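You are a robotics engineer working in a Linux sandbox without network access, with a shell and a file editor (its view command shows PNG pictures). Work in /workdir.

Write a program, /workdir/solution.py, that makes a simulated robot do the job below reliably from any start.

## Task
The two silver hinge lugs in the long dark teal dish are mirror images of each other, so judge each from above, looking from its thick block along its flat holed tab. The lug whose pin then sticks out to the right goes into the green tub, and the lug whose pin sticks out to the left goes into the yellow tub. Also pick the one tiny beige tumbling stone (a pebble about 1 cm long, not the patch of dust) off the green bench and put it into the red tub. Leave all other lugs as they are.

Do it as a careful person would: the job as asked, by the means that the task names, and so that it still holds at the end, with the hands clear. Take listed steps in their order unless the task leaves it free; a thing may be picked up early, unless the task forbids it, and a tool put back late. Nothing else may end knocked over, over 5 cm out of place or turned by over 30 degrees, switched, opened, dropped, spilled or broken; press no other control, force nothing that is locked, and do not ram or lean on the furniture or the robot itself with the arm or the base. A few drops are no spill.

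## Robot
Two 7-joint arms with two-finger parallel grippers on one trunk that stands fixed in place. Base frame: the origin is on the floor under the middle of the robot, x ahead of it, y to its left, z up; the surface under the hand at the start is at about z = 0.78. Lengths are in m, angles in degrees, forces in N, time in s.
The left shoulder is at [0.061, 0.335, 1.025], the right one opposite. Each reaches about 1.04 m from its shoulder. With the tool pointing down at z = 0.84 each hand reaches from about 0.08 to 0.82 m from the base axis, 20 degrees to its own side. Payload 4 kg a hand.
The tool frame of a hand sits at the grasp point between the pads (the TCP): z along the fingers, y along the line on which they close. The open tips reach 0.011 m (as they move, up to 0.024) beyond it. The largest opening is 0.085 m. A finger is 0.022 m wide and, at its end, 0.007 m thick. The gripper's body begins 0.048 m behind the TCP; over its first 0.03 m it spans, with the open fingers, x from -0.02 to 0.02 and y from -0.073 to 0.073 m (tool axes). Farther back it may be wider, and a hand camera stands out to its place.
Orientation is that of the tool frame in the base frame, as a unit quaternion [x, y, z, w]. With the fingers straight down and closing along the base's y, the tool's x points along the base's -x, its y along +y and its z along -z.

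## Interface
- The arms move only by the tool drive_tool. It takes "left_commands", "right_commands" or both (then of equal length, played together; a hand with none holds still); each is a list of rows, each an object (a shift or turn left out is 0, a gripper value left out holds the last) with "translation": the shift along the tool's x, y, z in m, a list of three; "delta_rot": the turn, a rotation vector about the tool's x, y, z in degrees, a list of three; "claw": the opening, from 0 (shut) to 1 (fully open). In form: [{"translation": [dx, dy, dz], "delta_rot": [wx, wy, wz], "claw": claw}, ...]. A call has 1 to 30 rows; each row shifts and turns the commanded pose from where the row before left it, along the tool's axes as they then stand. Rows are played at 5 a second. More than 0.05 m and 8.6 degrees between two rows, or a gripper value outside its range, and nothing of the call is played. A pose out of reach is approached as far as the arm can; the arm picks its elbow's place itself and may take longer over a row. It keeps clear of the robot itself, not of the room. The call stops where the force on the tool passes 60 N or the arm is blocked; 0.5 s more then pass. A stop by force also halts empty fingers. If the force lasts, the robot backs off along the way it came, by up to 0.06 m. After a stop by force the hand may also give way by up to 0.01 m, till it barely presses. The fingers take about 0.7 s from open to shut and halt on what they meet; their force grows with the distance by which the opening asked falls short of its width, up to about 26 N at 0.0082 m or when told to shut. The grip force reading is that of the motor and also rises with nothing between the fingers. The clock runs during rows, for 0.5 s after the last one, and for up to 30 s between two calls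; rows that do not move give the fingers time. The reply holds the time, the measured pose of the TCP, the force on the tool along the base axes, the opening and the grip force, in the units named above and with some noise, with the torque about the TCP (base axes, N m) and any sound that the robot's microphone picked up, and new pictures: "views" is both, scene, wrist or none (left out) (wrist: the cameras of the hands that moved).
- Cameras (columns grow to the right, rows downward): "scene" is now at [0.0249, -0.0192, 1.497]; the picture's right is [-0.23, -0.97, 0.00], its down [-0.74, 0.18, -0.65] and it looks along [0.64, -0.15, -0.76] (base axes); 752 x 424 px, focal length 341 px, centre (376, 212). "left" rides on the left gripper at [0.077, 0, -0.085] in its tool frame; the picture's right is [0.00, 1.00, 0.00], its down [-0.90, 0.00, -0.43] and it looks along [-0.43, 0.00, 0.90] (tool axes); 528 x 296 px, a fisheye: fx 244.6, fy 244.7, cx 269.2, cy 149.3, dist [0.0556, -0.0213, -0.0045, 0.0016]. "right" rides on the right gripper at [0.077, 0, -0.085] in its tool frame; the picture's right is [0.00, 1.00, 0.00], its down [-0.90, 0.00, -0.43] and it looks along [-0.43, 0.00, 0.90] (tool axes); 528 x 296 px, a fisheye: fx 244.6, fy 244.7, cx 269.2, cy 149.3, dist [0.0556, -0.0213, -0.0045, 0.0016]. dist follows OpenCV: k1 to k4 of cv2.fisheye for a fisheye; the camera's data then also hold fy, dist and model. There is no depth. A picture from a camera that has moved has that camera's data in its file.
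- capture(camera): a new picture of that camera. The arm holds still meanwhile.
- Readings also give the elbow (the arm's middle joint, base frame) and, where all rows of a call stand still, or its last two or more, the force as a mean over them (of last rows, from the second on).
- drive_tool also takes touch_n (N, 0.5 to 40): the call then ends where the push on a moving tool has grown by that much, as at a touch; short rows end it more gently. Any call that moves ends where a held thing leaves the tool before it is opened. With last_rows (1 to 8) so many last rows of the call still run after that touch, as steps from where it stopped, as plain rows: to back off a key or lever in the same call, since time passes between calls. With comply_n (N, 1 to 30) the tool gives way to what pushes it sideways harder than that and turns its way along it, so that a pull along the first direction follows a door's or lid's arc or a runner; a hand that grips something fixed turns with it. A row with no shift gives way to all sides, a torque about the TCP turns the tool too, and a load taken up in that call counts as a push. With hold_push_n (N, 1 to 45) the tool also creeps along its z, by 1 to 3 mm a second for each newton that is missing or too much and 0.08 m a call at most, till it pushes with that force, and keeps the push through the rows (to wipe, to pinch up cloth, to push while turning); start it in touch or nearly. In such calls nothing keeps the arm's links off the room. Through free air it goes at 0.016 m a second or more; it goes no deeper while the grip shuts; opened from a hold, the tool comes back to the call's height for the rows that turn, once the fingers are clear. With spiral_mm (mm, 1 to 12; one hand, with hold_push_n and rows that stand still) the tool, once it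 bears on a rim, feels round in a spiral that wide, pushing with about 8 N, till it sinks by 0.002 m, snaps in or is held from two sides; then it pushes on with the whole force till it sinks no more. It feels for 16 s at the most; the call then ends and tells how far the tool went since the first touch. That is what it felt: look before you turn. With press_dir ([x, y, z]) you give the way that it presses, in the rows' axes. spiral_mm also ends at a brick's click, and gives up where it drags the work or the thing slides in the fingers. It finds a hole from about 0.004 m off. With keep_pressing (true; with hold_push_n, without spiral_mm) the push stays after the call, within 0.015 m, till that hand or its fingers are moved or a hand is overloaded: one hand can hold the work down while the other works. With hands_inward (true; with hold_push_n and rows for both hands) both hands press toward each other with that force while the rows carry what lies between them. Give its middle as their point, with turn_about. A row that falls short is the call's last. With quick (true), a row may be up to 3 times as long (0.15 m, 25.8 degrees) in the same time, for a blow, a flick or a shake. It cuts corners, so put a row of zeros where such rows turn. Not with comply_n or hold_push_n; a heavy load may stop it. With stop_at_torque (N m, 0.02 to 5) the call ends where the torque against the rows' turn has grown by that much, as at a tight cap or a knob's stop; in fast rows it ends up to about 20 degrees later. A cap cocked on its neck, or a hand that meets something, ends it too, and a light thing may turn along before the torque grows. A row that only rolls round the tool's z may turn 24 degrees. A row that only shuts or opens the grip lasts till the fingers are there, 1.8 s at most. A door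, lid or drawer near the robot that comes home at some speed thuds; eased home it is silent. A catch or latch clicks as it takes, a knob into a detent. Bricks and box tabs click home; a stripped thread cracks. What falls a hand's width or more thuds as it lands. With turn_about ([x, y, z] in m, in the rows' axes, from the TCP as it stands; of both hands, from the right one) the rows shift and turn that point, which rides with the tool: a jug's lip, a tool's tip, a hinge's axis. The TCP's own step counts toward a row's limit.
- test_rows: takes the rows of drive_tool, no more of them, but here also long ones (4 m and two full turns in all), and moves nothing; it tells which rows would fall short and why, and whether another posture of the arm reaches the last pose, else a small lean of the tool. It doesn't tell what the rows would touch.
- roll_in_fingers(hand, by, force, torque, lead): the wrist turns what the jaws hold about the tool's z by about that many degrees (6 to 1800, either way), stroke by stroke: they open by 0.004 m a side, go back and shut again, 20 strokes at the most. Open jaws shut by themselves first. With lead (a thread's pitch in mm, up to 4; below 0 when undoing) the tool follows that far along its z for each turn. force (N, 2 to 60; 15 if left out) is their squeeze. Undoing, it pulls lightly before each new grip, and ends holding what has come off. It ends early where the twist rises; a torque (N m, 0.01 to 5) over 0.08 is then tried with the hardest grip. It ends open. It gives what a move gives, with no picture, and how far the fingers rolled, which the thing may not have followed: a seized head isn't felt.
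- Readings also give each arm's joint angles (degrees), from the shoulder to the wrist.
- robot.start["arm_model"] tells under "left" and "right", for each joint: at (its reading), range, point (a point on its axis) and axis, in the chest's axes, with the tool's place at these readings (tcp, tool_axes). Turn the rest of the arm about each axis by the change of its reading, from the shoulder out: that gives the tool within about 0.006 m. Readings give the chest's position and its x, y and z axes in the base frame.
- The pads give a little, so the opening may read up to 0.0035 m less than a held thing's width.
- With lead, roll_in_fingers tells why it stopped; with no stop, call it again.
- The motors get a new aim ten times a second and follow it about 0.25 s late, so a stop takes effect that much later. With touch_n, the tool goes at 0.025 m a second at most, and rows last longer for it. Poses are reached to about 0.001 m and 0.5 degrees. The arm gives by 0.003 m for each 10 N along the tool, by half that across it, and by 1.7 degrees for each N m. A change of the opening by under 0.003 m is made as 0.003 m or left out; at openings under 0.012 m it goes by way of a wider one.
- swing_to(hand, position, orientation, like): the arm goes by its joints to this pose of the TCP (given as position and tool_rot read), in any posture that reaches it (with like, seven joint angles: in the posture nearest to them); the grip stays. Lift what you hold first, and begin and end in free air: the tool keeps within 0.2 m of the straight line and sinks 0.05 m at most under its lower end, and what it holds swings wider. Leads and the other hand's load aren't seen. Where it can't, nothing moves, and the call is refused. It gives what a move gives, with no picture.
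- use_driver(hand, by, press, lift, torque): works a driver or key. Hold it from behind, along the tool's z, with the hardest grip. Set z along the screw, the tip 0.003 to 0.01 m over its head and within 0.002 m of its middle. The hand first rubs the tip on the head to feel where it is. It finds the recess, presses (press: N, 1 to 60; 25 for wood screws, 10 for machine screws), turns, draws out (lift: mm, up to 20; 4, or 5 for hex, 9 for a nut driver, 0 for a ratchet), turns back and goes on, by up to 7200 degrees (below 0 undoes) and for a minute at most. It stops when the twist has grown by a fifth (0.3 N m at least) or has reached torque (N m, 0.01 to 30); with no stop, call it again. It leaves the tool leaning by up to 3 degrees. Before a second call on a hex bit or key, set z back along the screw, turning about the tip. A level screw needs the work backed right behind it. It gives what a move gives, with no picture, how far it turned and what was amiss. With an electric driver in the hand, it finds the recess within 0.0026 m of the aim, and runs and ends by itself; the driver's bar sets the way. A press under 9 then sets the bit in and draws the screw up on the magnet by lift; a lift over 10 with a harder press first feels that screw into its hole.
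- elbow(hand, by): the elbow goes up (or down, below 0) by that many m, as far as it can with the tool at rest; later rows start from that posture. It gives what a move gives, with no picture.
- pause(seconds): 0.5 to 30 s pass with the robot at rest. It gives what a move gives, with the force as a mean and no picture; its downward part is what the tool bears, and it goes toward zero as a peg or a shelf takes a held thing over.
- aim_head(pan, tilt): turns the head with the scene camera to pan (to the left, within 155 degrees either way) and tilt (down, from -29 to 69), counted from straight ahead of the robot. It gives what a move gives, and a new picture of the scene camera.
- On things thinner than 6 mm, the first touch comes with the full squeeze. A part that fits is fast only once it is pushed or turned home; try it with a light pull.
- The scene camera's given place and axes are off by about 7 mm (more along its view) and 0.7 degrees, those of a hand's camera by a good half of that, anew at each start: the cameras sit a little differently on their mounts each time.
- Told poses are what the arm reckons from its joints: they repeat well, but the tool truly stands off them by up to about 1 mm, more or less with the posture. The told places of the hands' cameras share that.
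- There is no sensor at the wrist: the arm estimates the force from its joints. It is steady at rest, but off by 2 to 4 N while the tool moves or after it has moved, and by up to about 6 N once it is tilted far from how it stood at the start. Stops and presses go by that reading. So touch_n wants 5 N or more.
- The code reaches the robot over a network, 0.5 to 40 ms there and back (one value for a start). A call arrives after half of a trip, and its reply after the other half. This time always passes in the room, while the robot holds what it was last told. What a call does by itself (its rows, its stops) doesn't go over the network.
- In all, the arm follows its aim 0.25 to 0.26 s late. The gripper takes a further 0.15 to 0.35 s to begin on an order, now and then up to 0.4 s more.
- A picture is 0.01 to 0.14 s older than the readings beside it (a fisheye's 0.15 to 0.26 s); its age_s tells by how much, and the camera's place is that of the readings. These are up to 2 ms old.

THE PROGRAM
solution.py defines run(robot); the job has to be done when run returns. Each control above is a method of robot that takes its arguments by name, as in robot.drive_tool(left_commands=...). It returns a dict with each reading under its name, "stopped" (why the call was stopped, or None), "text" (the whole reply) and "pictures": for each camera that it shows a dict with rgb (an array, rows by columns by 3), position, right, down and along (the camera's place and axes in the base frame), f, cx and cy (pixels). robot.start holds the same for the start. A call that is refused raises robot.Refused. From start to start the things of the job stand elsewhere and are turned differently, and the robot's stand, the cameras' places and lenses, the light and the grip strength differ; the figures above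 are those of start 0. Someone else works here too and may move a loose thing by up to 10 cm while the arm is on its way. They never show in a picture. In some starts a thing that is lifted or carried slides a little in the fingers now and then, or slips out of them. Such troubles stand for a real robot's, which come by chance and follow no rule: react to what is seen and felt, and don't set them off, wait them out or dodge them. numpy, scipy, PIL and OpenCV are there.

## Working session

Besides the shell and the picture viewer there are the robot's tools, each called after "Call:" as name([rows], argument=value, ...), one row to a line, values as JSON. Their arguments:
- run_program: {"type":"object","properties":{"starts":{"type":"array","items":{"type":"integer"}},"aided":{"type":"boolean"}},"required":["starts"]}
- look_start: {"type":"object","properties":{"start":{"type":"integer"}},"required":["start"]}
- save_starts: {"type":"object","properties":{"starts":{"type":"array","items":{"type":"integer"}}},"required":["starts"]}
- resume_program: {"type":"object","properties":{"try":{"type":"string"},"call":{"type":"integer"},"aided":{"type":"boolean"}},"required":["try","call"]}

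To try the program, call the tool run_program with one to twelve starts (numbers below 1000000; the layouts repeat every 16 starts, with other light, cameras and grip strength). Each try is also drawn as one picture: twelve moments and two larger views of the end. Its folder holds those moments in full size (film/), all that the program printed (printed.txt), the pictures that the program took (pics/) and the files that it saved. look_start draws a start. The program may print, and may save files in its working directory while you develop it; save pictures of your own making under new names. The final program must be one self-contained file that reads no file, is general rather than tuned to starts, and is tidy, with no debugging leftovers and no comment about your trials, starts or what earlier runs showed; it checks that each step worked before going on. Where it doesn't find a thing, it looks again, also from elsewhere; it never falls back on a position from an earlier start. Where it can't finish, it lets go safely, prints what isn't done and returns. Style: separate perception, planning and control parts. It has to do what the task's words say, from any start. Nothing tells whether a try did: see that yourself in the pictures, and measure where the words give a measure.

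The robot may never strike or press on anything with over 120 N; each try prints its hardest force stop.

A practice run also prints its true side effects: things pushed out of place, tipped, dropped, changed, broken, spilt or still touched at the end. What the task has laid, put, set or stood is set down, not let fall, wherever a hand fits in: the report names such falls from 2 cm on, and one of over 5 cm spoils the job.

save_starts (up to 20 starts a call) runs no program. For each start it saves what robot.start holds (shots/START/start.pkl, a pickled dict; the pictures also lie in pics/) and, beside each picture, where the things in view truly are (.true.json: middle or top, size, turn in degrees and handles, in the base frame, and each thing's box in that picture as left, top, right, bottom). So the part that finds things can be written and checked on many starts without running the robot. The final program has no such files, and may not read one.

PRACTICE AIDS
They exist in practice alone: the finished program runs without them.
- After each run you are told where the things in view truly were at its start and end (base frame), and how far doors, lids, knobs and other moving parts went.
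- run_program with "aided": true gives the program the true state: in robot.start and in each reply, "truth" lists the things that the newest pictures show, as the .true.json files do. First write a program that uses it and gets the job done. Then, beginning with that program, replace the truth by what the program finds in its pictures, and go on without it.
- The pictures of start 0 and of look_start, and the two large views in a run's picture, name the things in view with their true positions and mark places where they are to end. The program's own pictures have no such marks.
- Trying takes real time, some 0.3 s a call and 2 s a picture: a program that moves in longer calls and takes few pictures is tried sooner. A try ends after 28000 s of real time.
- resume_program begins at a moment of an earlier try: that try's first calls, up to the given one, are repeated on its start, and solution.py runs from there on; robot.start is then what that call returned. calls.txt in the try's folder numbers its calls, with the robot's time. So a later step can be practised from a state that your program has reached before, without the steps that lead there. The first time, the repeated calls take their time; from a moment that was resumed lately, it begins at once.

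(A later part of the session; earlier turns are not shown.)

Call:
run_program(starts=[228,229,230,231,232,233,234,235], aided=true)

```text
start 228: the program ran to its end; ended at 255 s after 544 calls; force stops 0; side effects: lug tip was dropped, not set down; stone was dropped, not set down; hinge lug was let fall 7 cm into its place; tumbling stone was let fall 6 cm into its place; picture: runs/028_start228/film.png
truly, at the start (base frame, m): hinge lug middle [0.555, -0.27, 0.792], turned -90.0 degrees; good tub middle [0.72, -0.13, 0.807], turned -90.0 degrees; mirrored hinge lug middle [0.565, -0.33, 0.792], turned -90.0 degrees; mirror tub middle [0.701, -0.301, 0.807], turned -3.0 degrees; scrap tub middle [0.525, 0.17, 0.807], turned -90.0 degrees; hinge lug middle [0.64, 0.037, 0.808], turned 80.0 degrees; hinge lug middle [0.625, 0.098, 0.798], turned -35.0 degrees; hinge lug middle [0.629, 0.08, 0.793], turned -19.0 degrees; hinge lug middle [0.639, 0.068, 0.8], turned 131.0 degrees; hinge lug middle [0.638, 0.011, 0.808], turned 158.0 degrees; hinge lug middle [0.626, 0.11, 0.788], turned -56.0 degrees; hinge lug middle [0.63, 0.026, 0.781], turned 114.0 degrees; hinge lug middle [0.657, 0.082, 0.808], turned 140.0 degrees; hinge lug middle [0.636, 0.068, 0.79], turned -140.0 degrees; hinge lug middle [0.662, 0.045, 0.803], turned 97.0 degrees; hinge lug middle [0.644, 0.014, 0.802], turned 34.0 degrees
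truly, at the end (base frame, m): hinge lug middle [0.66, -0.187, 0.788], turned -112.0 degrees; good tub middle [0.799, -0.115, 0.807], turned -87.0 degrees; mirrored hinge lug middle [0.708, -0.307, 0.786], turned 78.0 degrees; mirror tub middle [0.701, -0.301, 0.807], turned -3.0 degrees; tumbling stone middle [0.516, 0.23, 0.788], turned -46.0 degrees; scrap tub middle [0.525, 0.17, 0.807], turned -90.0 degrees; hinge lug middle [0.553, 0.391, 0.799], turned -160.0 degrees; hinge lug middle [0.53, 0.388, 0.788], turned 67.0 degrees; hinge lug middle [0.541, 0.421, 0.794], turned 119.0 degrees; hinge lug middle [0.534, 0.397, 0.792], turned -84.0 degrees; hinge lug middle [0.524, 0.468, 0.788], turned -108.0 degrees; hinge lug middle [0.567, 0.407, 0.807], turned 88.0 degrees; hinge lug middle [0.538, 0.383, 0.794], turned 135.0 degrees; hinge lug middle [0.549, 0.448, 0.79], turned 70.0 degrees; hinge lug middle [0.556, 0.413, 0.788], turned 98.0 degrees; hinge lug middle [0.549, 0.477, 0.79], turned 64.0 degrees
the lug with its pin to the right: it slipped out of the fingers
the lug with its pin to the right: the right hand has no clear way down
the lug with its pin to the right: the right hand has no clear way down
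the lug with its pin to the right: the right hand has no clear way down
the lug with its pin to the right: the right hand has no clear way down
the lug with its pin to the right: the right hand has no clear way down
the lug with its pin to the right: the right hand has no clear way down
the lug with its pin to the right: the right hand has no clear way down
the lug with its pin to the right: the right hand has no clear way down
the lug with its pin to the right: the right hand has no clear way down
the lug with its pin to the left: it slipped out of the fingers
the stone: it slipped out of the fingers
the stone: the left hand has no clear way to the part
the stone: the left hand has no clear way to the part
the stone: the left hand has no clear way to the part
the stone: the left hand has no clear way to the part
the stone: the left hand has no clear way to the part
the stone: the left hand has no clear way to the part
the stone: the left hand has no clear way to the part
the stone: the left hand has no clear way to the part
the stone: the left hand has no clear way to the part
NOT DONE: set the lug with its pin to the right down in the green tub
Done: set the lug with its pin to the left down in the yellow tub
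NOT DONE: set the stone down in the red tub

start 229: the program ran to its end; ended at 198 s after 161 calls; force stops 0; side effects: none; picture: runs/028_start229/film.png
truly, at the start (base frame, m): hinge lug middle [0.555, -0.22, 0.792], turned -90.0 degrees; good tub middle [0.72, -0.08, 0.807], turned -90.0 degrees; mirrored hinge lug middle [0.565, -0.28, 0.792], turned -90.0 degrees; mirror tub middle [0.724, -0.293, 0.807], turned 155.0 degrees; scrap tub middle [0.525, 0.22, 0.807], turned -90.0 degrees; dark teal weighing dish middle [0.56, -0.24, 0.802], turned -90.0 degrees; hinge lug middle [0.625, 0.148, 0.798], turned -35.0 degrees; hinge lug middle [0.629, 0.13, 0.793], turned -19.0 degrees; hinge lug middle [0.626, 0.16, 0.788], turned -56.0 degrees; hinge lug middle [0.639, 0.118, 0.8], turned 131.0 degrees; hinge lug middle [0.64, 0.087, 0.808], turned 80.0 degrees; hinge lug middle [0.639, 0.183, 0.794], turned -132.0 degrees; hinge lug middle [0.657, 0.132, 0.808], turned 140.0 degrees; hinge lug middle [0.651, 0.16, 0.796], turned 23.0 degrees; hinge lug middle [0.663, 0.159, 0.793], turned 137.0 degrees; hinge lug middle [0.636, 0.118, 0.79], turned -140.0 degrees
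truly, at the end (base frame, m): good tub middle [0.72, -0.08, 0.807], turned -90.0 degrees; mirrored hinge lug middle [0.725, -0.297, 0.792], turned -118.0 degrees; mirror tub middle [0.724, -0.293, 0.807], turned 155.0 degrees; tumbling stone middle [0.522, 0.22, 0.787], turned 174.0 degrees; scrap tub middle [0.525, 0.22, 0.807], turned -90.0 degrees; hinge lug middle [0.553, 0.441, 0.799], turned -160.0 degrees; hinge lug middle [0.53, 0.438, 0.788], turned 67.0 degrees; hinge lug middle [0.534, 0.447, 0.792], turned -84.0 degrees; hinge lug middle [0.538, 0.433, 0.794], turned 135.0 degrees; hinge lug middle [0.567, 0.457, 0.807], turned 88.0 degrees; hinge lug middle [0.541, 0.471, 0.794], turned 119.0 degrees; hinge lug middle [0.577, 0.448, 0.793], turned 38.0 degrees; hinge lug middle [0.556, 0.463, 0.788], turned 98.0 degrees; hinge lug middle [0.565, 0.428, 0.79], turned -74.0 degrees; hinge lug middle [0.524, 0.518, 0.788], turned -108.0 degrees; hinge lug middle [0.549, 0.498, 0.79], turned 70.0 degrees
truly, parts that move: count key slides from 0 (shut) to 5 (open) mm: -0 at the start, -0 to -0 on the way, -0 at the end
the lug with its pin to the right: it slipped out of the fingers
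the lug with its pin to the left: it slipped out of the fingers
the stone: it slipped out of the fingers
Done: set the lug with its pin to the right down in the green tub
Done: set the lug with its pin to the left down in the yellow tub
Done: set the stone down in the red tub

start 230: the program ran to its end; ended at 272 s after 209 calls; force stops 0; side effects: tub mirror was pushed out of place; picture: runs/028_start230/film.png
truly, at the start (base frame, m): hinge lug middle [0.605, -0.27, 0.792], turned -90.0 degrees; good tub middle [0.77, -0.13, 0.807], turned -90.0 degrees; mirrored hinge lug middle [0.615, -0.33, 0.792], turned -90.0 degrees; mirror tub middle [0.766, -0.336, 0.807], turned -66.0 degrees; scrap tub middle [0.575, 0.17, 0.807], turned -90.0 degrees; dark teal weighing dish middle [0.61, -0.29, 0.802], turned -90.0 degrees; hinge lug middle [0.675, 0.098, 0.798], turned -35.0 degrees; hinge lug middle [0.679, 0.08, 0.793], turned -19.0 degrees; hinge lug middle [0.69, 0.037, 0.808], turned 80.0 degrees; hinge lug middle [0.689, 0.068, 0.8], turned 131.0 degrees; hinge lug middle [0.676, 0.11, 0.788], turned -56.0 degrees; hinge lug middle [0.688, 0.011, 0.808], turned 158.0 degrees; hinge lug middle [0.686, 0.068, 0.79], turned -140.0 degrees; hinge lug middle [0.707, 0.082, 0.808], turned 140.0 degrees; hinge lug middle [0.68, 0.026, 0.781], turned 114.0 degrees; hinge lug middle [0.689, 0.133, 0.794], turned -132.0 degrees
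truly, at the end (base frame, m): hinge lug middle [0.77, -0.133, 0.786], turned 178.0 degrees; good tub middle [0.77, -0.13, 0.807], turned -90.0 degrees; mirrored hinge lug middle [0.781, -0.427, 0.786], turned 83.0 degrees; mirror tub middle [0.768, -0.426, 0.807], turned -64.0 degrees; tumbling stone middle [0.572, 0.167, 0.787], turned 142.0 degrees; scrap tub middle [0.575, 0.17, 0.807], turned -90.0 degrees; hinge lug middle [0.603, 0.391, 0.799], turned -160.0 degrees; hinge lug middle [0.58, 0.388, 0.788], turned 67.0 degrees; hinge lug middle [0.584, 0.397, 0.792], turned -84.0 degrees; hinge lug middle [0.574, 0.468, 0.788], turned -108.0 degrees; hinge lug middle [0.591, 0.421, 0.794], turned 119.0 degrees; hinge lug middle [0.588, 0.383, 0.794], turned 135.0 degrees; hinge lug middle [0.617, 0.407, 0.807], turned 88.0 degrees; hinge lug middle [0.599, 0.448, 0.79], turned 70.0 degrees; hinge lug middle [0.606, 0.413, 0.788], turned 98.0 degrees; hinge lug middle [0.599, 0.477, 0.79], turned 64.0 degrees
truly, parts that move: count key slides from 0 (shut) to 5 (open) mm: -0 at the start, -0 to -0 on the way, -0 at the end; reset key slides from 0 (shut) to 5 (open) mm: -0 at the start, -0 to -0 on the way, -0 at the end
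the lug with its pin to the right: it slipped out of the fingers
the lug with its pin to the left: it slipped out of the fingers
the lug with its pin to the left: the fingers had no room, so the yellow tub was drawn aside
the lug with its pin to the left: the fingers shut to 0 mm, which is no good grip
the lug with its pin to the left: the fingers had no room, so the dish was drawn aside
the stone: it slipped out of the fingers
Done: set the lug with its pin to the right down in the green tub
Done: set the lug with its pin to the left down in the yellow tub
Done: set the stone down in the red tub

start 231: the program ran to its end; ended at 222 s after 174 calls; force stops 0; side effects: tub mirror was pushed out of place; picture: runs/028_start231/film.png
truly, at the start (base frame, m): hinge lug middle [0.605, -0.22, 0.792], turned -90.0 degrees; good tub middle [0.77, -0.08, 0.807], turned -90.0 degrees; mirrored hinge lug middle [0.615, -0.28, 0.792], turned -90.0 degrees; mirror tub middle [0.749, -0.292, 0.807], turned 104.0 degrees; scrap tub middle [0.575, 0.22, 0.807], turned -90.0 degrees; dark teal weighing dish middle [0.61, -0.24, 0.802], turned -90.0 degrees; hinge lug middle [0.675, 0.148, 0.798], turned -35.0 degrees; hinge lug middle [0.679, 0.13, 0.793], turned -19.0 degrees; hinge lug middle [0.69, 0.087, 0.808], turned 80.0 degrees; hinge lug middle [0.689, 0.118, 0.8], turned 131.0 degrees; hinge lug middle [0.689, 0.183, 0.794], turned -132.0 degrees; hinge lug middle [0.701, 0.16, 0.796], turned 23.0 degrees; hinge lug middle [0.686, 0.118, 0.79], turned -140.0 degrees; hinge lug middle [0.707, 0.132, 0.808], turned 140.0 degrees; hinge lug middle [0.713, 0.159, 0.793], turned 137.0 degrees; hinge lug middle [0.688, 0.061, 0.808], turned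 158.0 degrees
truly, at the end (base frame, m): good tub middle [0.77, -0.08, 0.807], turned -90.0 degrees; mirror tub middle [0.774, -0.337, 0.807], turned 103.0 degrees; tumbling stone middle [0.573, 0.219, 0.787], turned -167.0 degrees; scrap tub middle [0.575, 0.22, 0.807], turned -90.0 degrees; hinge lug middle [0.603, 0.441, 0.799], turned -160.0 degrees; hinge lug middle [0.58, 0.438, 0.788], turned 67.0 degrees; hinge lug middle [0.584, 0.447, 0.792], turned -84.0 degrees; hinge lug middle [0.588, 0.433, 0.794], turned 135.0 degrees; hinge lug middle [0.591, 0.471, 0.794], turned 119.0 degrees; hinge lug middle [0.617, 0.457, 0.807], turned 88.0 degrees; hinge lug middle [0.574, 0.518, 0.788], turned -108.0 degrees; hinge lug middle [0.606, 0.463, 0.788], turned 98.0 degrees; hinge lug middle [0.615, 0.428, 0.79], turned -74.0 degrees; hinge lug middle [0.627, 0.448, 0.793], turned 38.0 degrees; hinge lug middle [0.599, 0.498, 0.79], turned 70.0 degrees; hinge lug middle [0.599, 0.527, 0.79], turned 64.0 degrees
truly, parts that move: count key slides from 0 (shut) to 5 (open) mm: -0 at the start, -0 to -0 on the way, -0 at the end; reset key slides from 0 (shut) to 5 (open) mm: -0 at the start, -0 to -0 on the way, -0 at the end
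the lug with its pin to the right: it slipped out of the fingers
the lug with its pin to the left: it slipped out of the fingers
the lug with its pin to the left: the fingers had no room, so the yellow tub was drawn aside
the stone: it slipped out of the fingers
Done: set the lug with its pin to the right down in the green tub
Done: set the lug with its pin to the left down in the yellow tub
Done: set the stone down in the red tub

start 232: the program ran to its end; ended at 208 s after 165 calls; force stops 0; side effects: none; picture: runs/028_start232/film.png
truly, at the start (base frame, m): hinge lug middle [0.605, -0.22, 0.792], turned -90.0 degrees; good tub middle [0.77, -0.08, 0.807], turned -90.0 degrees; mirrored hinge lug middle [0.615, -0.28, 0.792], turned -90.0 degrees; mirror tub middle [0.752, -0.3, 0.807], turned 109.0 degrees; scrap tub middle [0.575, 0.22, 0.807], turned -90.0 degrees; hinge lug middle [0.69, 0.087, 0.808], turned 80.0 degrees; hinge lug middle [0.679, 0.13, 0.793], turned -19.0 degrees; hinge lug middle [0.675, 0.148, 0.798], turned -35.0 degrees; hinge lug middle [0.688, 0.061, 0.808], turned 158.0 degrees; hinge lug middle [0.689, 0.118, 0.8], turned 131.0 degrees; hinge lug middle [0.68, 0.076, 0.781], turned 114.0 degrees; hinge lug middle [0.694, 0.064, 0.802], turned 34.0 degrees; hinge lug middle [0.686, 0.118, 0.79], turned -140.0 degrees; hinge lug middle [0.712, 0.095, 0.803], turned 97.0 degrees; hinge lug middle [0.707, 0.132, 0.808], turned 140.0 degrees; hinge lug middle [0.712, 0.063, 0.814], turned 107.0 degrees
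truly, at the end (base frame, m): hinge lug middle [0.765, -0.09, 0.792], turned -86.0 degrees; good tub middle [0.77, -0.08, 0.807], turned -90.0 degrees; mirrored hinge lug middle [0.759, -0.296, 0.792], turned 21.0 degrees; mirror tub middle [0.752, -0.3, 0.807], turned 109.0 degrees; tumbling stone middle [0.583, 0.221, 0.787], turned 164.0 degrees; scrap tub middle [0.575, 0.22, 0.807], turned -90.0 degrees; hinge lug middle [0.603, 0.441, 0.799], turned -160.0 degrees; hinge lug middle [0.58, 0.438, 0.788], turned 67.0 degrees; hinge lug middle [0.584, 0.447, 0.792], turned -84.0 degrees; hinge lug middle [0.588, 0.433, 0.794], turned 135.0 degrees; hinge lug middle [0.591, 0.471, 0.794], turned 119.0 degrees; hinge lug middle [0.617, 0.457, 0.807], turned 88.0 degrees; hinge lug middle [0.574, 0.518, 0.788], turned -108.0 degrees; hinge lug middle [0.606, 0.463, 0.788], turned 98.0 degrees; hinge lug middle [0.615, 0.428, 0.79], turned -74.0 degrees; hinge lug middle [0.599, 0.498, 0.79], turned 70.0 degrees
truly, parts that move: count key slides from 0 (shut) to 5 (open) mm: -0 at the start, -0 to -0 on the way, -0 at the end; reset key slides from 0 (shut) to 5 (open) mm: -0 at the start, -0 to -0 on the way, -0 at the end
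the lug with its pin to the right: it slipped out of the fingers
the lug with its pin to the left: it slipped out of the fingers
the stone: it slipped out of the fingers
Done: set the lug with its pin to the right down in the green tub
Done: set the lug with its pin to the left down in the yellow tub
Done: set the stone down in the red tub

start 233: the program ran to its end; ended at 223 s after 180 calls; force stops 0; side effects: none; picture: runs/028_start233/film.png
truly, at the start (base frame, m): hinge lug middle [0.555, -0.22, 0.792], turned -90.0 degrees; good tub middle [0.72, -0.08, 0.807], turned -90.0 degrees; mirrored hinge lug middle [0.565, -0.28, 0.792], turned -90.0 degrees; mirror tub middle [0.72, -0.26, 0.807], turned -90.0 degrees; scrap tub middle [0.525, 0.22, 0.807], turned -90.0 degrees; hinge lug middle [0.64, 0.087, 0.808], turned 80.0 degrees; hinge lug middle [0.629, 0.13, 0.793], turned -19.0 degrees; hinge lug middle [0.625, 0.148, 0.798], turned -35.0 degrees; hinge lug middle [0.639, 0.118, 0.8], turned 131.0 degrees; hinge lug middle [0.638, 0.061, 0.808], turned 158.0 degrees; hinge lug middle [0.626, 0.16, 0.788], turned -56.0 degrees; hinge lug middle [0.63, 0.076, 0.781], turned 114.0 degrees; hinge lug middle [0.644, 0.064, 0.802], turned 34.0 degrees; hinge lug middle [0.636, 0.118, 0.79], turned -140.0 degrees; pinless hinge lug middle [0.64, 0.148, 0.793], turned 93.0 degrees; hinge lug middle [0.662, 0.095, 0.803], turned 97.0 degrees
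truly, at the end (base frame, m): hinge lug middle [0.715, -0.089, 0.792], turned -93.0 degrees; good tub middle [0.72, -0.08, 0.807], turned -90.0 degrees; mirror tub middle [0.72, -0.26, 0.807], turned -90.0 degrees; tumbling stone middle [0.522, 0.217, 0.787], turned 175.0 degrees; scrap tub middle [0.525, 0.22, 0.807], turned -90.0 degrees; hinge lug middle [0.553, 0.441, 0.799], turned -160.0 degrees; hinge lug middle [0.53, 0.438, 0.788], turned 67.0 degrees; hinge lug middle [0.534, 0.447, 0.792], turned -84.0 degrees; hinge lug middle [0.538, 0.433, 0.794], turned 135.0 degrees; hinge lug middle [0.567, 0.457, 0.807], turned 88.0 degrees; hinge lug middle [0.541, 0.471, 0.794], turned 119.0 degrees; hinge lug middle [0.577, 0.448, 0.793], turned 38.0 degrees; hinge lug middle [0.556, 0.463, 0.788], turned 98.0 degrees; hinge lug middle [0.565, 0.428, 0.79], turned -74.0 degrees; hinge lug middle [0.524, 0.518, 0.788], turned -108.0 degrees; hinge lug middle [0.549, 0.498, 0.79], turned 70.0 degrees
the lug with its pin to the right: it slipped out of the fingers
the lug with its pin to the left: it slipped out of the fingers
the lug with its pin to the left: the fingers had no room, so the lug was drawn aside
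the stone: it slipped out of the fingers
Done: set the lug with its pin to the right down in the green tub
Done: set the lug with its pin to the left down in the yellow tub
Done: set the stone down in the red tub

start 234: the program ran to its end; ended at 261 s after 214 calls; force stops 0; side effects: none; picture: runs/028_start234/film.png
truly, at the start (base frame, m): hinge lug middle [0.605, -0.27, 0.792], turned -90.0 degrees; good tub middle [0.77, -0.13, 0.807], turned -90.0 degrees; mirrored hinge lug middle [0.615, -0.33, 0.792], turned -90.0 degrees; mirror tub middle [0.768, -0.367, 0.807], turned 113.0 degrees; scrap tub middle [0.575, 0.17, 0.807], turned -90.0 degrees; dark teal weighing dish middle [0.61, -0.29, 0.802], turned -90.0 degrees
truly, at the end (base frame, m): good tub middle [0.793, -0.131, 0.807], turned -88.0 degrees; mirrored hinge lug middle [0.779, -0.358, 0.798], turned 81.0 degrees; mirror tub middle [0.768, -0.367, 0.807], turned 113.0 degrees; tumbling stone middle [0.574, 0.168, 0.787], turned -177.0 degrees; scrap tub middle [0.575, 0.17, 0.807], turned -90.0 degrees; hinge lug middle [0.603, 0.391, 0.799], turned -160.0 degrees; hinge lug middle [0.58, 0.388, 0.788], turned 67.0 degrees; hinge lug middle [0.584, 0.397, 0.792], turned -84.0 degrees; hinge lug middle [0.574, 0.468, 0.788], turned -108.0 degrees; hinge lug middle [0.591, 0.421, 0.794], turned 119.0 degrees; hinge lug middle [0.588, 0.383, 0.794], turned 135.0 degrees; hinge lug middle [0.617, 0.407, 0.807], turned 88.0 degrees; hinge lug middle [0.599, 0.448, 0.79], turned 70.0 degrees; hinge lug middle [0.606, 0.413, 0.788], turned 98.0 degrees; hinge lug middle [0.599, 0.477, 0.79], turned 64.0 degrees; hinge lug middle [0.615, 0.378, 0.79], turned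 -74.0 degrees
truly, parts that move: count key slides from 0 (shut) to 5 (open) mm: -0 at the start, -0 to -0 on the way, -0 at the end; reset key slides from 0 (shut) to 5 (open) mm: -0 at the start, -0 to -0 on the way, -0 at the end
the lug with its pin to the right: it slipped out of the fingers
the lug with its pin to the right: the fingers had no room, so the lug was drawn aside
the lug with its pin to the right: the fingers had no room, so the green tub was drawn aside
the lug with its pin to the left: it slipped out of the fingers
the stone: it slipped out of the fingers
Done: set the lug with its pin to the right down in the green tub
Done: set the lug with its pin to the left down in the yellow tub
Done: set the stone down in the red tub

start 235: the program ran to its end; ended at 253 s after 194 calls; force stops 0; side effects: none; picture: runs/028_start235/film.png
truly, at the start (base frame, m): hinge lug middle [0.605, -0.22, 0.792], turned -90.0 degrees; good tub middle [0.77, -0.08, 0.807], turned -90.0 degrees; mirrored hinge lug middle [0.615, -0.28, 0.792], turned -90.0 degrees; mirror tub middle [0.767, -0.328, 0.807], turned 142.0 degrees; scrap tub middle [0.575, 0.22, 0.807], turned -90.0 degrees; dark teal weighing dish middle [0.61, -0.24, 0.802], turned -90.0 degrees; hinge lug middle [0.675, 0.148, 0.798], turned -35.0 degrees; hinge lug middle [0.679, 0.13, 0.793], turned -19.0 degrees; hinge lug middle [0.69, 0.087, 0.808], turned 80.0 degrees; hinge lug middle [0.689, 0.118, 0.8], turned 131.0 degrees; hinge lug middle [0.689, 0.183, 0.794], turned -132.0 degrees; hinge lug middle [0.686, 0.118, 0.79], turned -140.0 degrees; hinge lug middle [0.701, 0.16, 0.796], turned 23.0 degrees; hinge lug middle [0.707, 0.132, 0.808],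 turned 140.0 degrees; hinge lug middle [0.688, 0.061, 0.808], turned 158.0 degrees; hinge lug middle [0.68, 0.076, 0.781], turned 114.0 degrees
truly, at the end (base frame, m): good tub middle [0.77, -0.08, 0.807], turned -90.0 degrees; mirrored hinge lug middle [0.796, -0.314, 0.792], turned 3.0 degrees; mirror tub middle [0.767, -0.328, 0.807], turned 142.0 degrees; tumbling stone middle [0.575, 0.223, 0.787], turned -161.0 degrees; scrap tub middle [0.575, 0.22, 0.807], turned -90.0 degrees; hinge lug middle [0.603, 0.441, 0.799], turned -160.0 degrees; hinge lug middle [0.58, 0.438, 0.788], turned 67.0 degrees; hinge lug middle [0.584, 0.447, 0.792], turned -84.0 degrees; hinge lug middle [0.588, 0.433, 0.794], turned 135.0 degrees; hinge lug middle [0.591, 0.471, 0.794], turned 119.0 degrees; hinge lug middle [0.617, 0.457, 0.807], turned 88.0 degrees; hinge lug middle [0.574, 0.518, 0.788], turned -108.0 degrees; hinge lug middle [0.606, 0.463, 0.788], turned 98.0 degrees; hinge lug middle [0.615, 0.428, 0.79], turned -74.0 degrees; hinge lug middle [0.627, 0.448, 0.793], turned 38.0 degrees; hinge lug middle [0.599, 0.498, 0.79], turned 70.0 degrees
truly, parts that move: count key slides from 0 (shut) to 5 (open) mm: -0 at the start, -0 to -0 on the way, -0 at the end; reset key slides from 0 (shut) to 5 (open) mm: -0 at the start, -0 to -0 on the way, -0 at the end
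the lug with its pin to the right: it slipped out of the fingers
the lug with its pin to the right: the fingers had no room, so the lug was drawn aside
the lug with its pin to the left: it slipped out of the fingers
the lug with its pin to the left: the fingers had no room, so the dish was drawn aside
the stone: it slipped out of the fingers
Done: set the lug with its pin to the right down in the green tub
Done: set the lug with its pin to the left down in the yellow tub
Done: set the stone down in the red tub
```

```bash
cd /workdir && ls && cat build.sh && wc -l src/*.py && ls runs | tail -20
```

```text
__pycache__
build.sh
col.py
devlib.py
ed.py
ev.py
explore1.py
explore2.py
feas.py
feas2.py
geo.py
harness.py
init.py
lg.py
mm.py
mont.py
pics
pure.py
runs
shots
solution.py
src
st.py
start0
sv.py
t1.py
t2.py
t3.py
t_cal.py
wh.py
x_drop.py
x_res.py
#!/bin/bash
cd /workdir
cat src/[a-z]_*.py > pure.py
if [ "$1" = pure ]; then cp pure.py solution.py; else python - "$1" <<'P'
import sys
h=open('harness.py').read()
if sys.argv[1]: h=h.replace('#EXTRA',open(sys.argv[1]).read())
open('solution.py','w').write(open('pure.py').read()+h)
P
fi
python -m py_compile solution.py && wc -l pure.py
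  170 src/a_head.py
  253 src/b_view.py
  233 src/c_parts.py
  317 src/d_plan.py
  179 src/e_control.py
  280 src/f_job.py
 1432 total
023_start57
024_start211
025_start211
026_start211
027_start220
027_start221
027_start222
027_start223
027_start224
027_start225
027_start226
027_start227
028_start228
028_start229
028_start230
028_start231
028_start232
028_start233
028_start234
028_start235
```

```bash
cd /workdir && cat src/f_job.py
```

```text
# ======================================================================================
# The job
# ======================================================================================

ATTEMPTS = 10
MOST_STROKES = 3


@dataclass(eq=False)
class Errand:
    """One part and the tub it belongs in."""
    label: str
    tub: str
    pin: str = None             # the side of a lug's pin; None for the stone
    xy: np.ndarray = None       # where the part was last seen, set down or lost
    tried: list = field(default_factory=list)       # the poses in which the fingers have been at it
    strokes: int = 0            # how often room has been made for the fingers
    done: bool = False

    @property
    def handled(self):
        """Once handled, a part may lie anywhere and any way up."""
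        return bool(self.tried)

    def repeats(self, way):
        """How often this very grasp or stroke has been tried."""
        return sum(distance < 0.003 and turn < 5 for distance, turn in map(way.pose.gap, self.tried))

    def distance(self, part):
        return np.inf if self.xy is None else np.linalg.norm(part.xy - self.xy)


class Job:
    def __init__(self, robot):
        self.arms = {hand: Arm(robot, hand) for hand in SHOULDERS}
        self.arm = self.arms["right"]
        shots = {hand: arm.shot(robot.start) for hand, arm in self.arms.items()}
        self.cameras = {hand: HandCamera(shot) for hand, shot in shots.items()}
        scene = robot.start["pictures"]["scene"]
        self.bench = Bench([View(scene, white_balance(scene))]
                           + [self.cameras[hand].view(shot) for hand, shot in shots.items()])
        self.lugs = [Errand("the lug with its pin to the right", "green tub", "right"),
                     Errand("the lug with its pin to the left", "yellow tub", "left")]
        self.errands = self.lugs + [Errand("the stone", "red tub")]
        self.shifted = set()    # the names of the vessels that have been drawn aside, which is done only once

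    # ---- moving and looking

    def park(self, arm):
        if np.linalg.norm(arm.pose.point - PARKING[arm.hand]) > 0.05:
            arm.rise()
            reach = arm.reach
            poses = [Pose(PARKING[arm.hand], yaw) for yaw in sorted(reach.yaws(0, 15), key=reach.turn_cost)]
            arm.travel(arm.choose(poses, lambda pose: [pose], "to its resting place"))

    def use(self, hand):
        """Work with this hand from now on, with the other out of its way."""
        self.arm = self.arms[hand]
        for arm in self.arms.values():
            if arm is not self.arm:
                self.park(arm)

    def view(self, xy):
        """A view from where the hand is, and the vessels that it shows around a place."""
        arm, camera = self.arm, self.cameras[self.arm.hand]
        if not (camera.calibrated or arm.holding):
            arm.set_opening(FULL_OPENING)
            camera.calibrate(arm.shot())
        if not arm.holding:
            arm.set_opening(IDLE_OPENING)
        view = camera.view(arm.shot())
        return view, self.bench.note_vessels(view, xy)

    def look(self, xy, z, yaw=0.0, past=()):
        arm = self.arm
        arm.rise()
        poses = plan_looks(arm.reach, xy, z, yaw, past)
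        arm.travel(arm.choose(poses, lambda pose: [pose], "to look there"))
        return self.view(xy)

    def survey(self, vantages):
        """The place, the view and the vessels seen, for each vantage that a hand can get to."""
        for hand, xy, yaw in vantages:
            if not self.arm.holding:
                self.use(hand)
            try:
                yield (xy, *self.look(xy, SURVEY_Z, yaw))
            except Dropped:
                raise
            except Setback:
                continue

    # ---- finding

    def locate_vessel(self, name):
        """Find a vessel from above; returns the view that shows it, and its middle."""
        known = self.bench.by_name.get(name)
        first = known.xy if known else np.array([0.6, 0.0])
        for xy, view, seen in self.survey((vantages_around(first) if known else []) + vantages_over_bench(first)):
            vessel = seen.get(name) or self.bench.note_vessel(view, name, xy, 0.25)
            if vessel and np.linalg.norm(vessel.xy - xy) > 0.04:
                _, view, seen = next(self.survey(vantages_around(vessel.xy)), (xy, view, seen))
                vessel = seen.get(name)
            if vessel and vessel.fit > 0.65:
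                return view, vessel.xy
        raise Setback(f"the {name} was not found")

    def twin_among(self, twin, lugs):
        """Which of these lugs is that of the other errand, if any."""
        if twin.done:
            alike = [lug for lug in lugs if self.bench.by_name[twin.tub].holds(lug.xy)]
        else:
            alike = [lug for lug in lugs if twin.distance(lug) < 0.012
                     or (lug.pin == twin.pin and self.bench.by_name["dish"].holds(lug.xy))]
        return min(alike, key=twin.distance, default=None)

    def sightings(self, errand, view, xy, radius):
        """What in a view may be the errand's part, the likeliest first."""
        if errand.pin is None:
            stones = find_stones(view, xy, radius, self.bench.vessels)
            return [stone for stone in stones if errand.handled or stone.z == BENCH_Z]
        lugs = find_lugs(view, xy, radius, self.bench.vessels)
        twin = next(other for other in self.lugs if other is not errand)
        twin_lug, dish = self.twin_among(twin, lugs), self.bench.by_name["dish"]
        if not errand.handled:
            if twin_lug and not twin.handled:
                twin.xy = twin_lug.xy
            judged = [lug for lug in lugs if lug.pin == errand.pin and dish.outside(lug.xy) < 0.07]
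            if judged or not twin.done:
                return sorted(judged, key=lambda lug: dish.outside(lug.xy))
            lugs = [lug for lug in lugs if dish.holds(lug.xy)]
        lugs = [lug for lug in lugs if lug is not twin_lug and not self.bench.is_other(lug)]
        lugs.sort(key=lambda lug: (lug.pin != errand.pin, errand.distance(lug)))
        return [lug if lug.pin == errand.pin and lug.score > 0.85 else replace(lug, xy=lug.middle, pin=None)
                for lug in lugs]

    def search(self, errand, attempt):
        """Sightings of the errand's part in views around its last place, from other sides at each attempt."""
        first = errand.xy if errand.xy is not None else self.bench.by_name["dish" if errand.pin else errand.tub].xy
        vantages = vantages_around(first, 35 * attempt) + ([] if errand.pin else vantages_over_bench(first))
        for xy, view, _ in self.survey(vantages):
            centre, radius = (first, 0.2) if errand.pin else (xy, 0.38)
            yield from self.sightings(errand, view, centre, radius)

    def obstacles(self, view, part):
        clutter = find_clutter(view, part.xy, 0.12, self.bench.vessels)
        return Obstacles(part.xy, self.bench.vessels, clutter[~part.covers(clutter, 0.005)])

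    def close_in(self, errand, sighting):
        """Look at a sighting from close by till it stays put; returns the part, its obstacles and a grasp."""
        part, obstacles, grasp, yaw = None, None, None, self.arm.pose.yaw
        for looks_left in reversed(range(5)):
            aim = part or sighting
            view, _ = self.look(aim.xy, CARRY_Z, yaw, self.bench.vessels)
            seen = self.sightings(errand, view, aim.xy, 0.1)
            if not seen:
                return part, obstacles, grasp
            part, errand.xy, obstacles = seen[0], seen[0].xy, self.obstacles(view, seen[0])
            grasps = sorted(plan_grasps(self.arm.reach, part, obstacles), key=errand.repeats)
            if not grasps:
                return part, obstacles, None
            grasp = self.arm.choose(grasps, lambda grasp: [grasp.pose.clear(), grasp.pose], "to the part")
            yaw = grasp.pose.yaw
            facing = abs(yaw - self.arm.pose.yaw) < 50 or looks_left < 3
            if facing and np.linalg.norm(part.middle - aim.middle) < 0.004:
                return part, obstacles, grasp
        raise Setback("it did not stay in one place")

    def lies_in_tub(self, errand):
        """Whether the part is seen in its tub, from close by or else from higher up."""
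        for z, turn in ((CARRY_Z, 0), (SURVEY_Z, 0), (CARRY_Z, 60), (CARRY_Z, -60)):
            view, _ = self.look(self.bench.by_name[errand.tub].xy, z, self.arm.pose.yaw + turn)
            tub = self.bench.by_name[errand.tub]
            if any(tub.holds(part.xy) for part in self.sightings(errand, view, tub.xy, 0.08)):
                return True
        return False

    # ---- handling

    def prepare(self, errand):
        """See where the part is to come from and go to, and what else lies there."""
        for name in (errand.tub, "dish") if errand.pin else (errand.tub,):
            self.bench.note_others(*self.locate_vessel(name))

    def make_room(self, errand, part, obstacles):
        """Draw a lug into the open, or a vessel away from the part; returns the name of what was drawn."""
        if errand.strokes == MOST_STROKES:
            raise Setback("the fingers have no room at it")
        vessels = [vessel for vessel in self.bench.vessels if vessel.name not in self.shifted]
        shifts = plan_shifts(self.arm.reach, part.xy, vessels, self.bench.others)
        drags = plan_drags(self.arm.reach, part, obstacles) if part.kind == "lug" else []
        strokes = sorted(shifts + drags if errand.strokes else drags + shifts, key=errand.repeats)
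        stroke = self.arm.choose(strokes, lambda stroke: stroke.route, "to the part")
        errand.tried.append(stroke.pose)
        errand.strokes += 1
        self.arm.stroke(stroke)
        if stroke.vessel is None:
            errand.xy = part.xy + stroke.step
            return part.kind
        self.shifted.add(stroke.vessel.name)
        self.bench.by_name[stroke.vessel.name] = stroke.vessel
        return stroke.vessel.name

    def take(self, errand, attempt):
        """Find the part, wherever it lies by now, and pick it up."""
        for sighting in self.search(errand, attempt):
            self.use(hand_for((sighting.xy + self.bench.by_name[errand.tub].xy) / 2))
            part, obstacles, grasp = self.close_in(errand, sighting)
            if grasp:
                errand.tried.append(grasp.pose)
                self.arm.pick(grasp)
                return
            if part:
                drawn = self.make_room(errand, part, obstacles)
                raise Setback(f"the fingers had no room, so the {drawn} was drawn aside")
        raise Setback("it was not found")

    def set_down_at(self, xy):
        arm, vessels = self.arm, self.bench.vessels
        obstacles = Obstacles(xy, vessels, self.bench.others)
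        set_downs = plan_set_downs(arm.reach, xy, floor_under(xy, vessels), arm.opening, obstacles)
        return arm.choose(set_downs, lambda pose: [pose.clear(), pose], "down")

    def bring(self, errand):
        """Carry the held part over its tub, see that the tub is still there, and set the part down."""
        for _ in range(5):
            xy = self.bench.by_name[errand.tub].xy
            self.arm.travel(self.set_down_at(xy).clear())
            seen = self.view(xy)[1].get(errand.tub)
            if seen is None or seen.fit < 0.6:
                self.locate_vessel(errand.tub)
            elif np.linalg.norm(seen.xy - xy) < 0.012:
                set_down = self.set_down_at(self.bench.by_name[errand.tub].xy)
                self.arm.put(set_down)
                errand.xy = set_down.point[:2]
                return
        raise Setback(f"the {errand.tub} did not stay in one place")

    def deliver(self, errand):
        for attempt in range(ATTEMPTS):
            try:
                if not errand.handled:
                    self.prepare(errand)
                if not self.arm.holding:
                    self.take(errand, attempt)
                self.bring(errand)
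                errand.done = self.lies_in_tub(errand)
                if errand.done:
                    return
                raise Setback(f"it is not seen in the {errand.tub}")
            except Setback as setback:
                print(f"{errand.label}: {setback}")
                if isinstance(setback, Dropped):
                    errand.xy = self.arm.pose.point[:2]

    def let_go(self, errand):
        """Set a part that is still held down where it was taken, or else right under the hand."""
        with suppress(Setback):
            if self.arm.holding:
                self.arm.put(self.set_down_at(errand.xy))
        with suppress(Setback):
            if self.arm.holding:
                self.arm.put_below()

    def run(self):
        for errand in self.errands:
            if not self.arm.holding:
                self.deliver(errand)
                self.let_go(errand)
        for arm in self.arms.values():
            try:
                self.park(arm)
            except Setback as setback:
                print(setback)
        for errand in self.errands:
            print(f"{'Done' if errand.done else 'NOT DONE'}: set {errand.label} down in the {errand.tub}")


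def run(robot):
    Job(robot).run()
```

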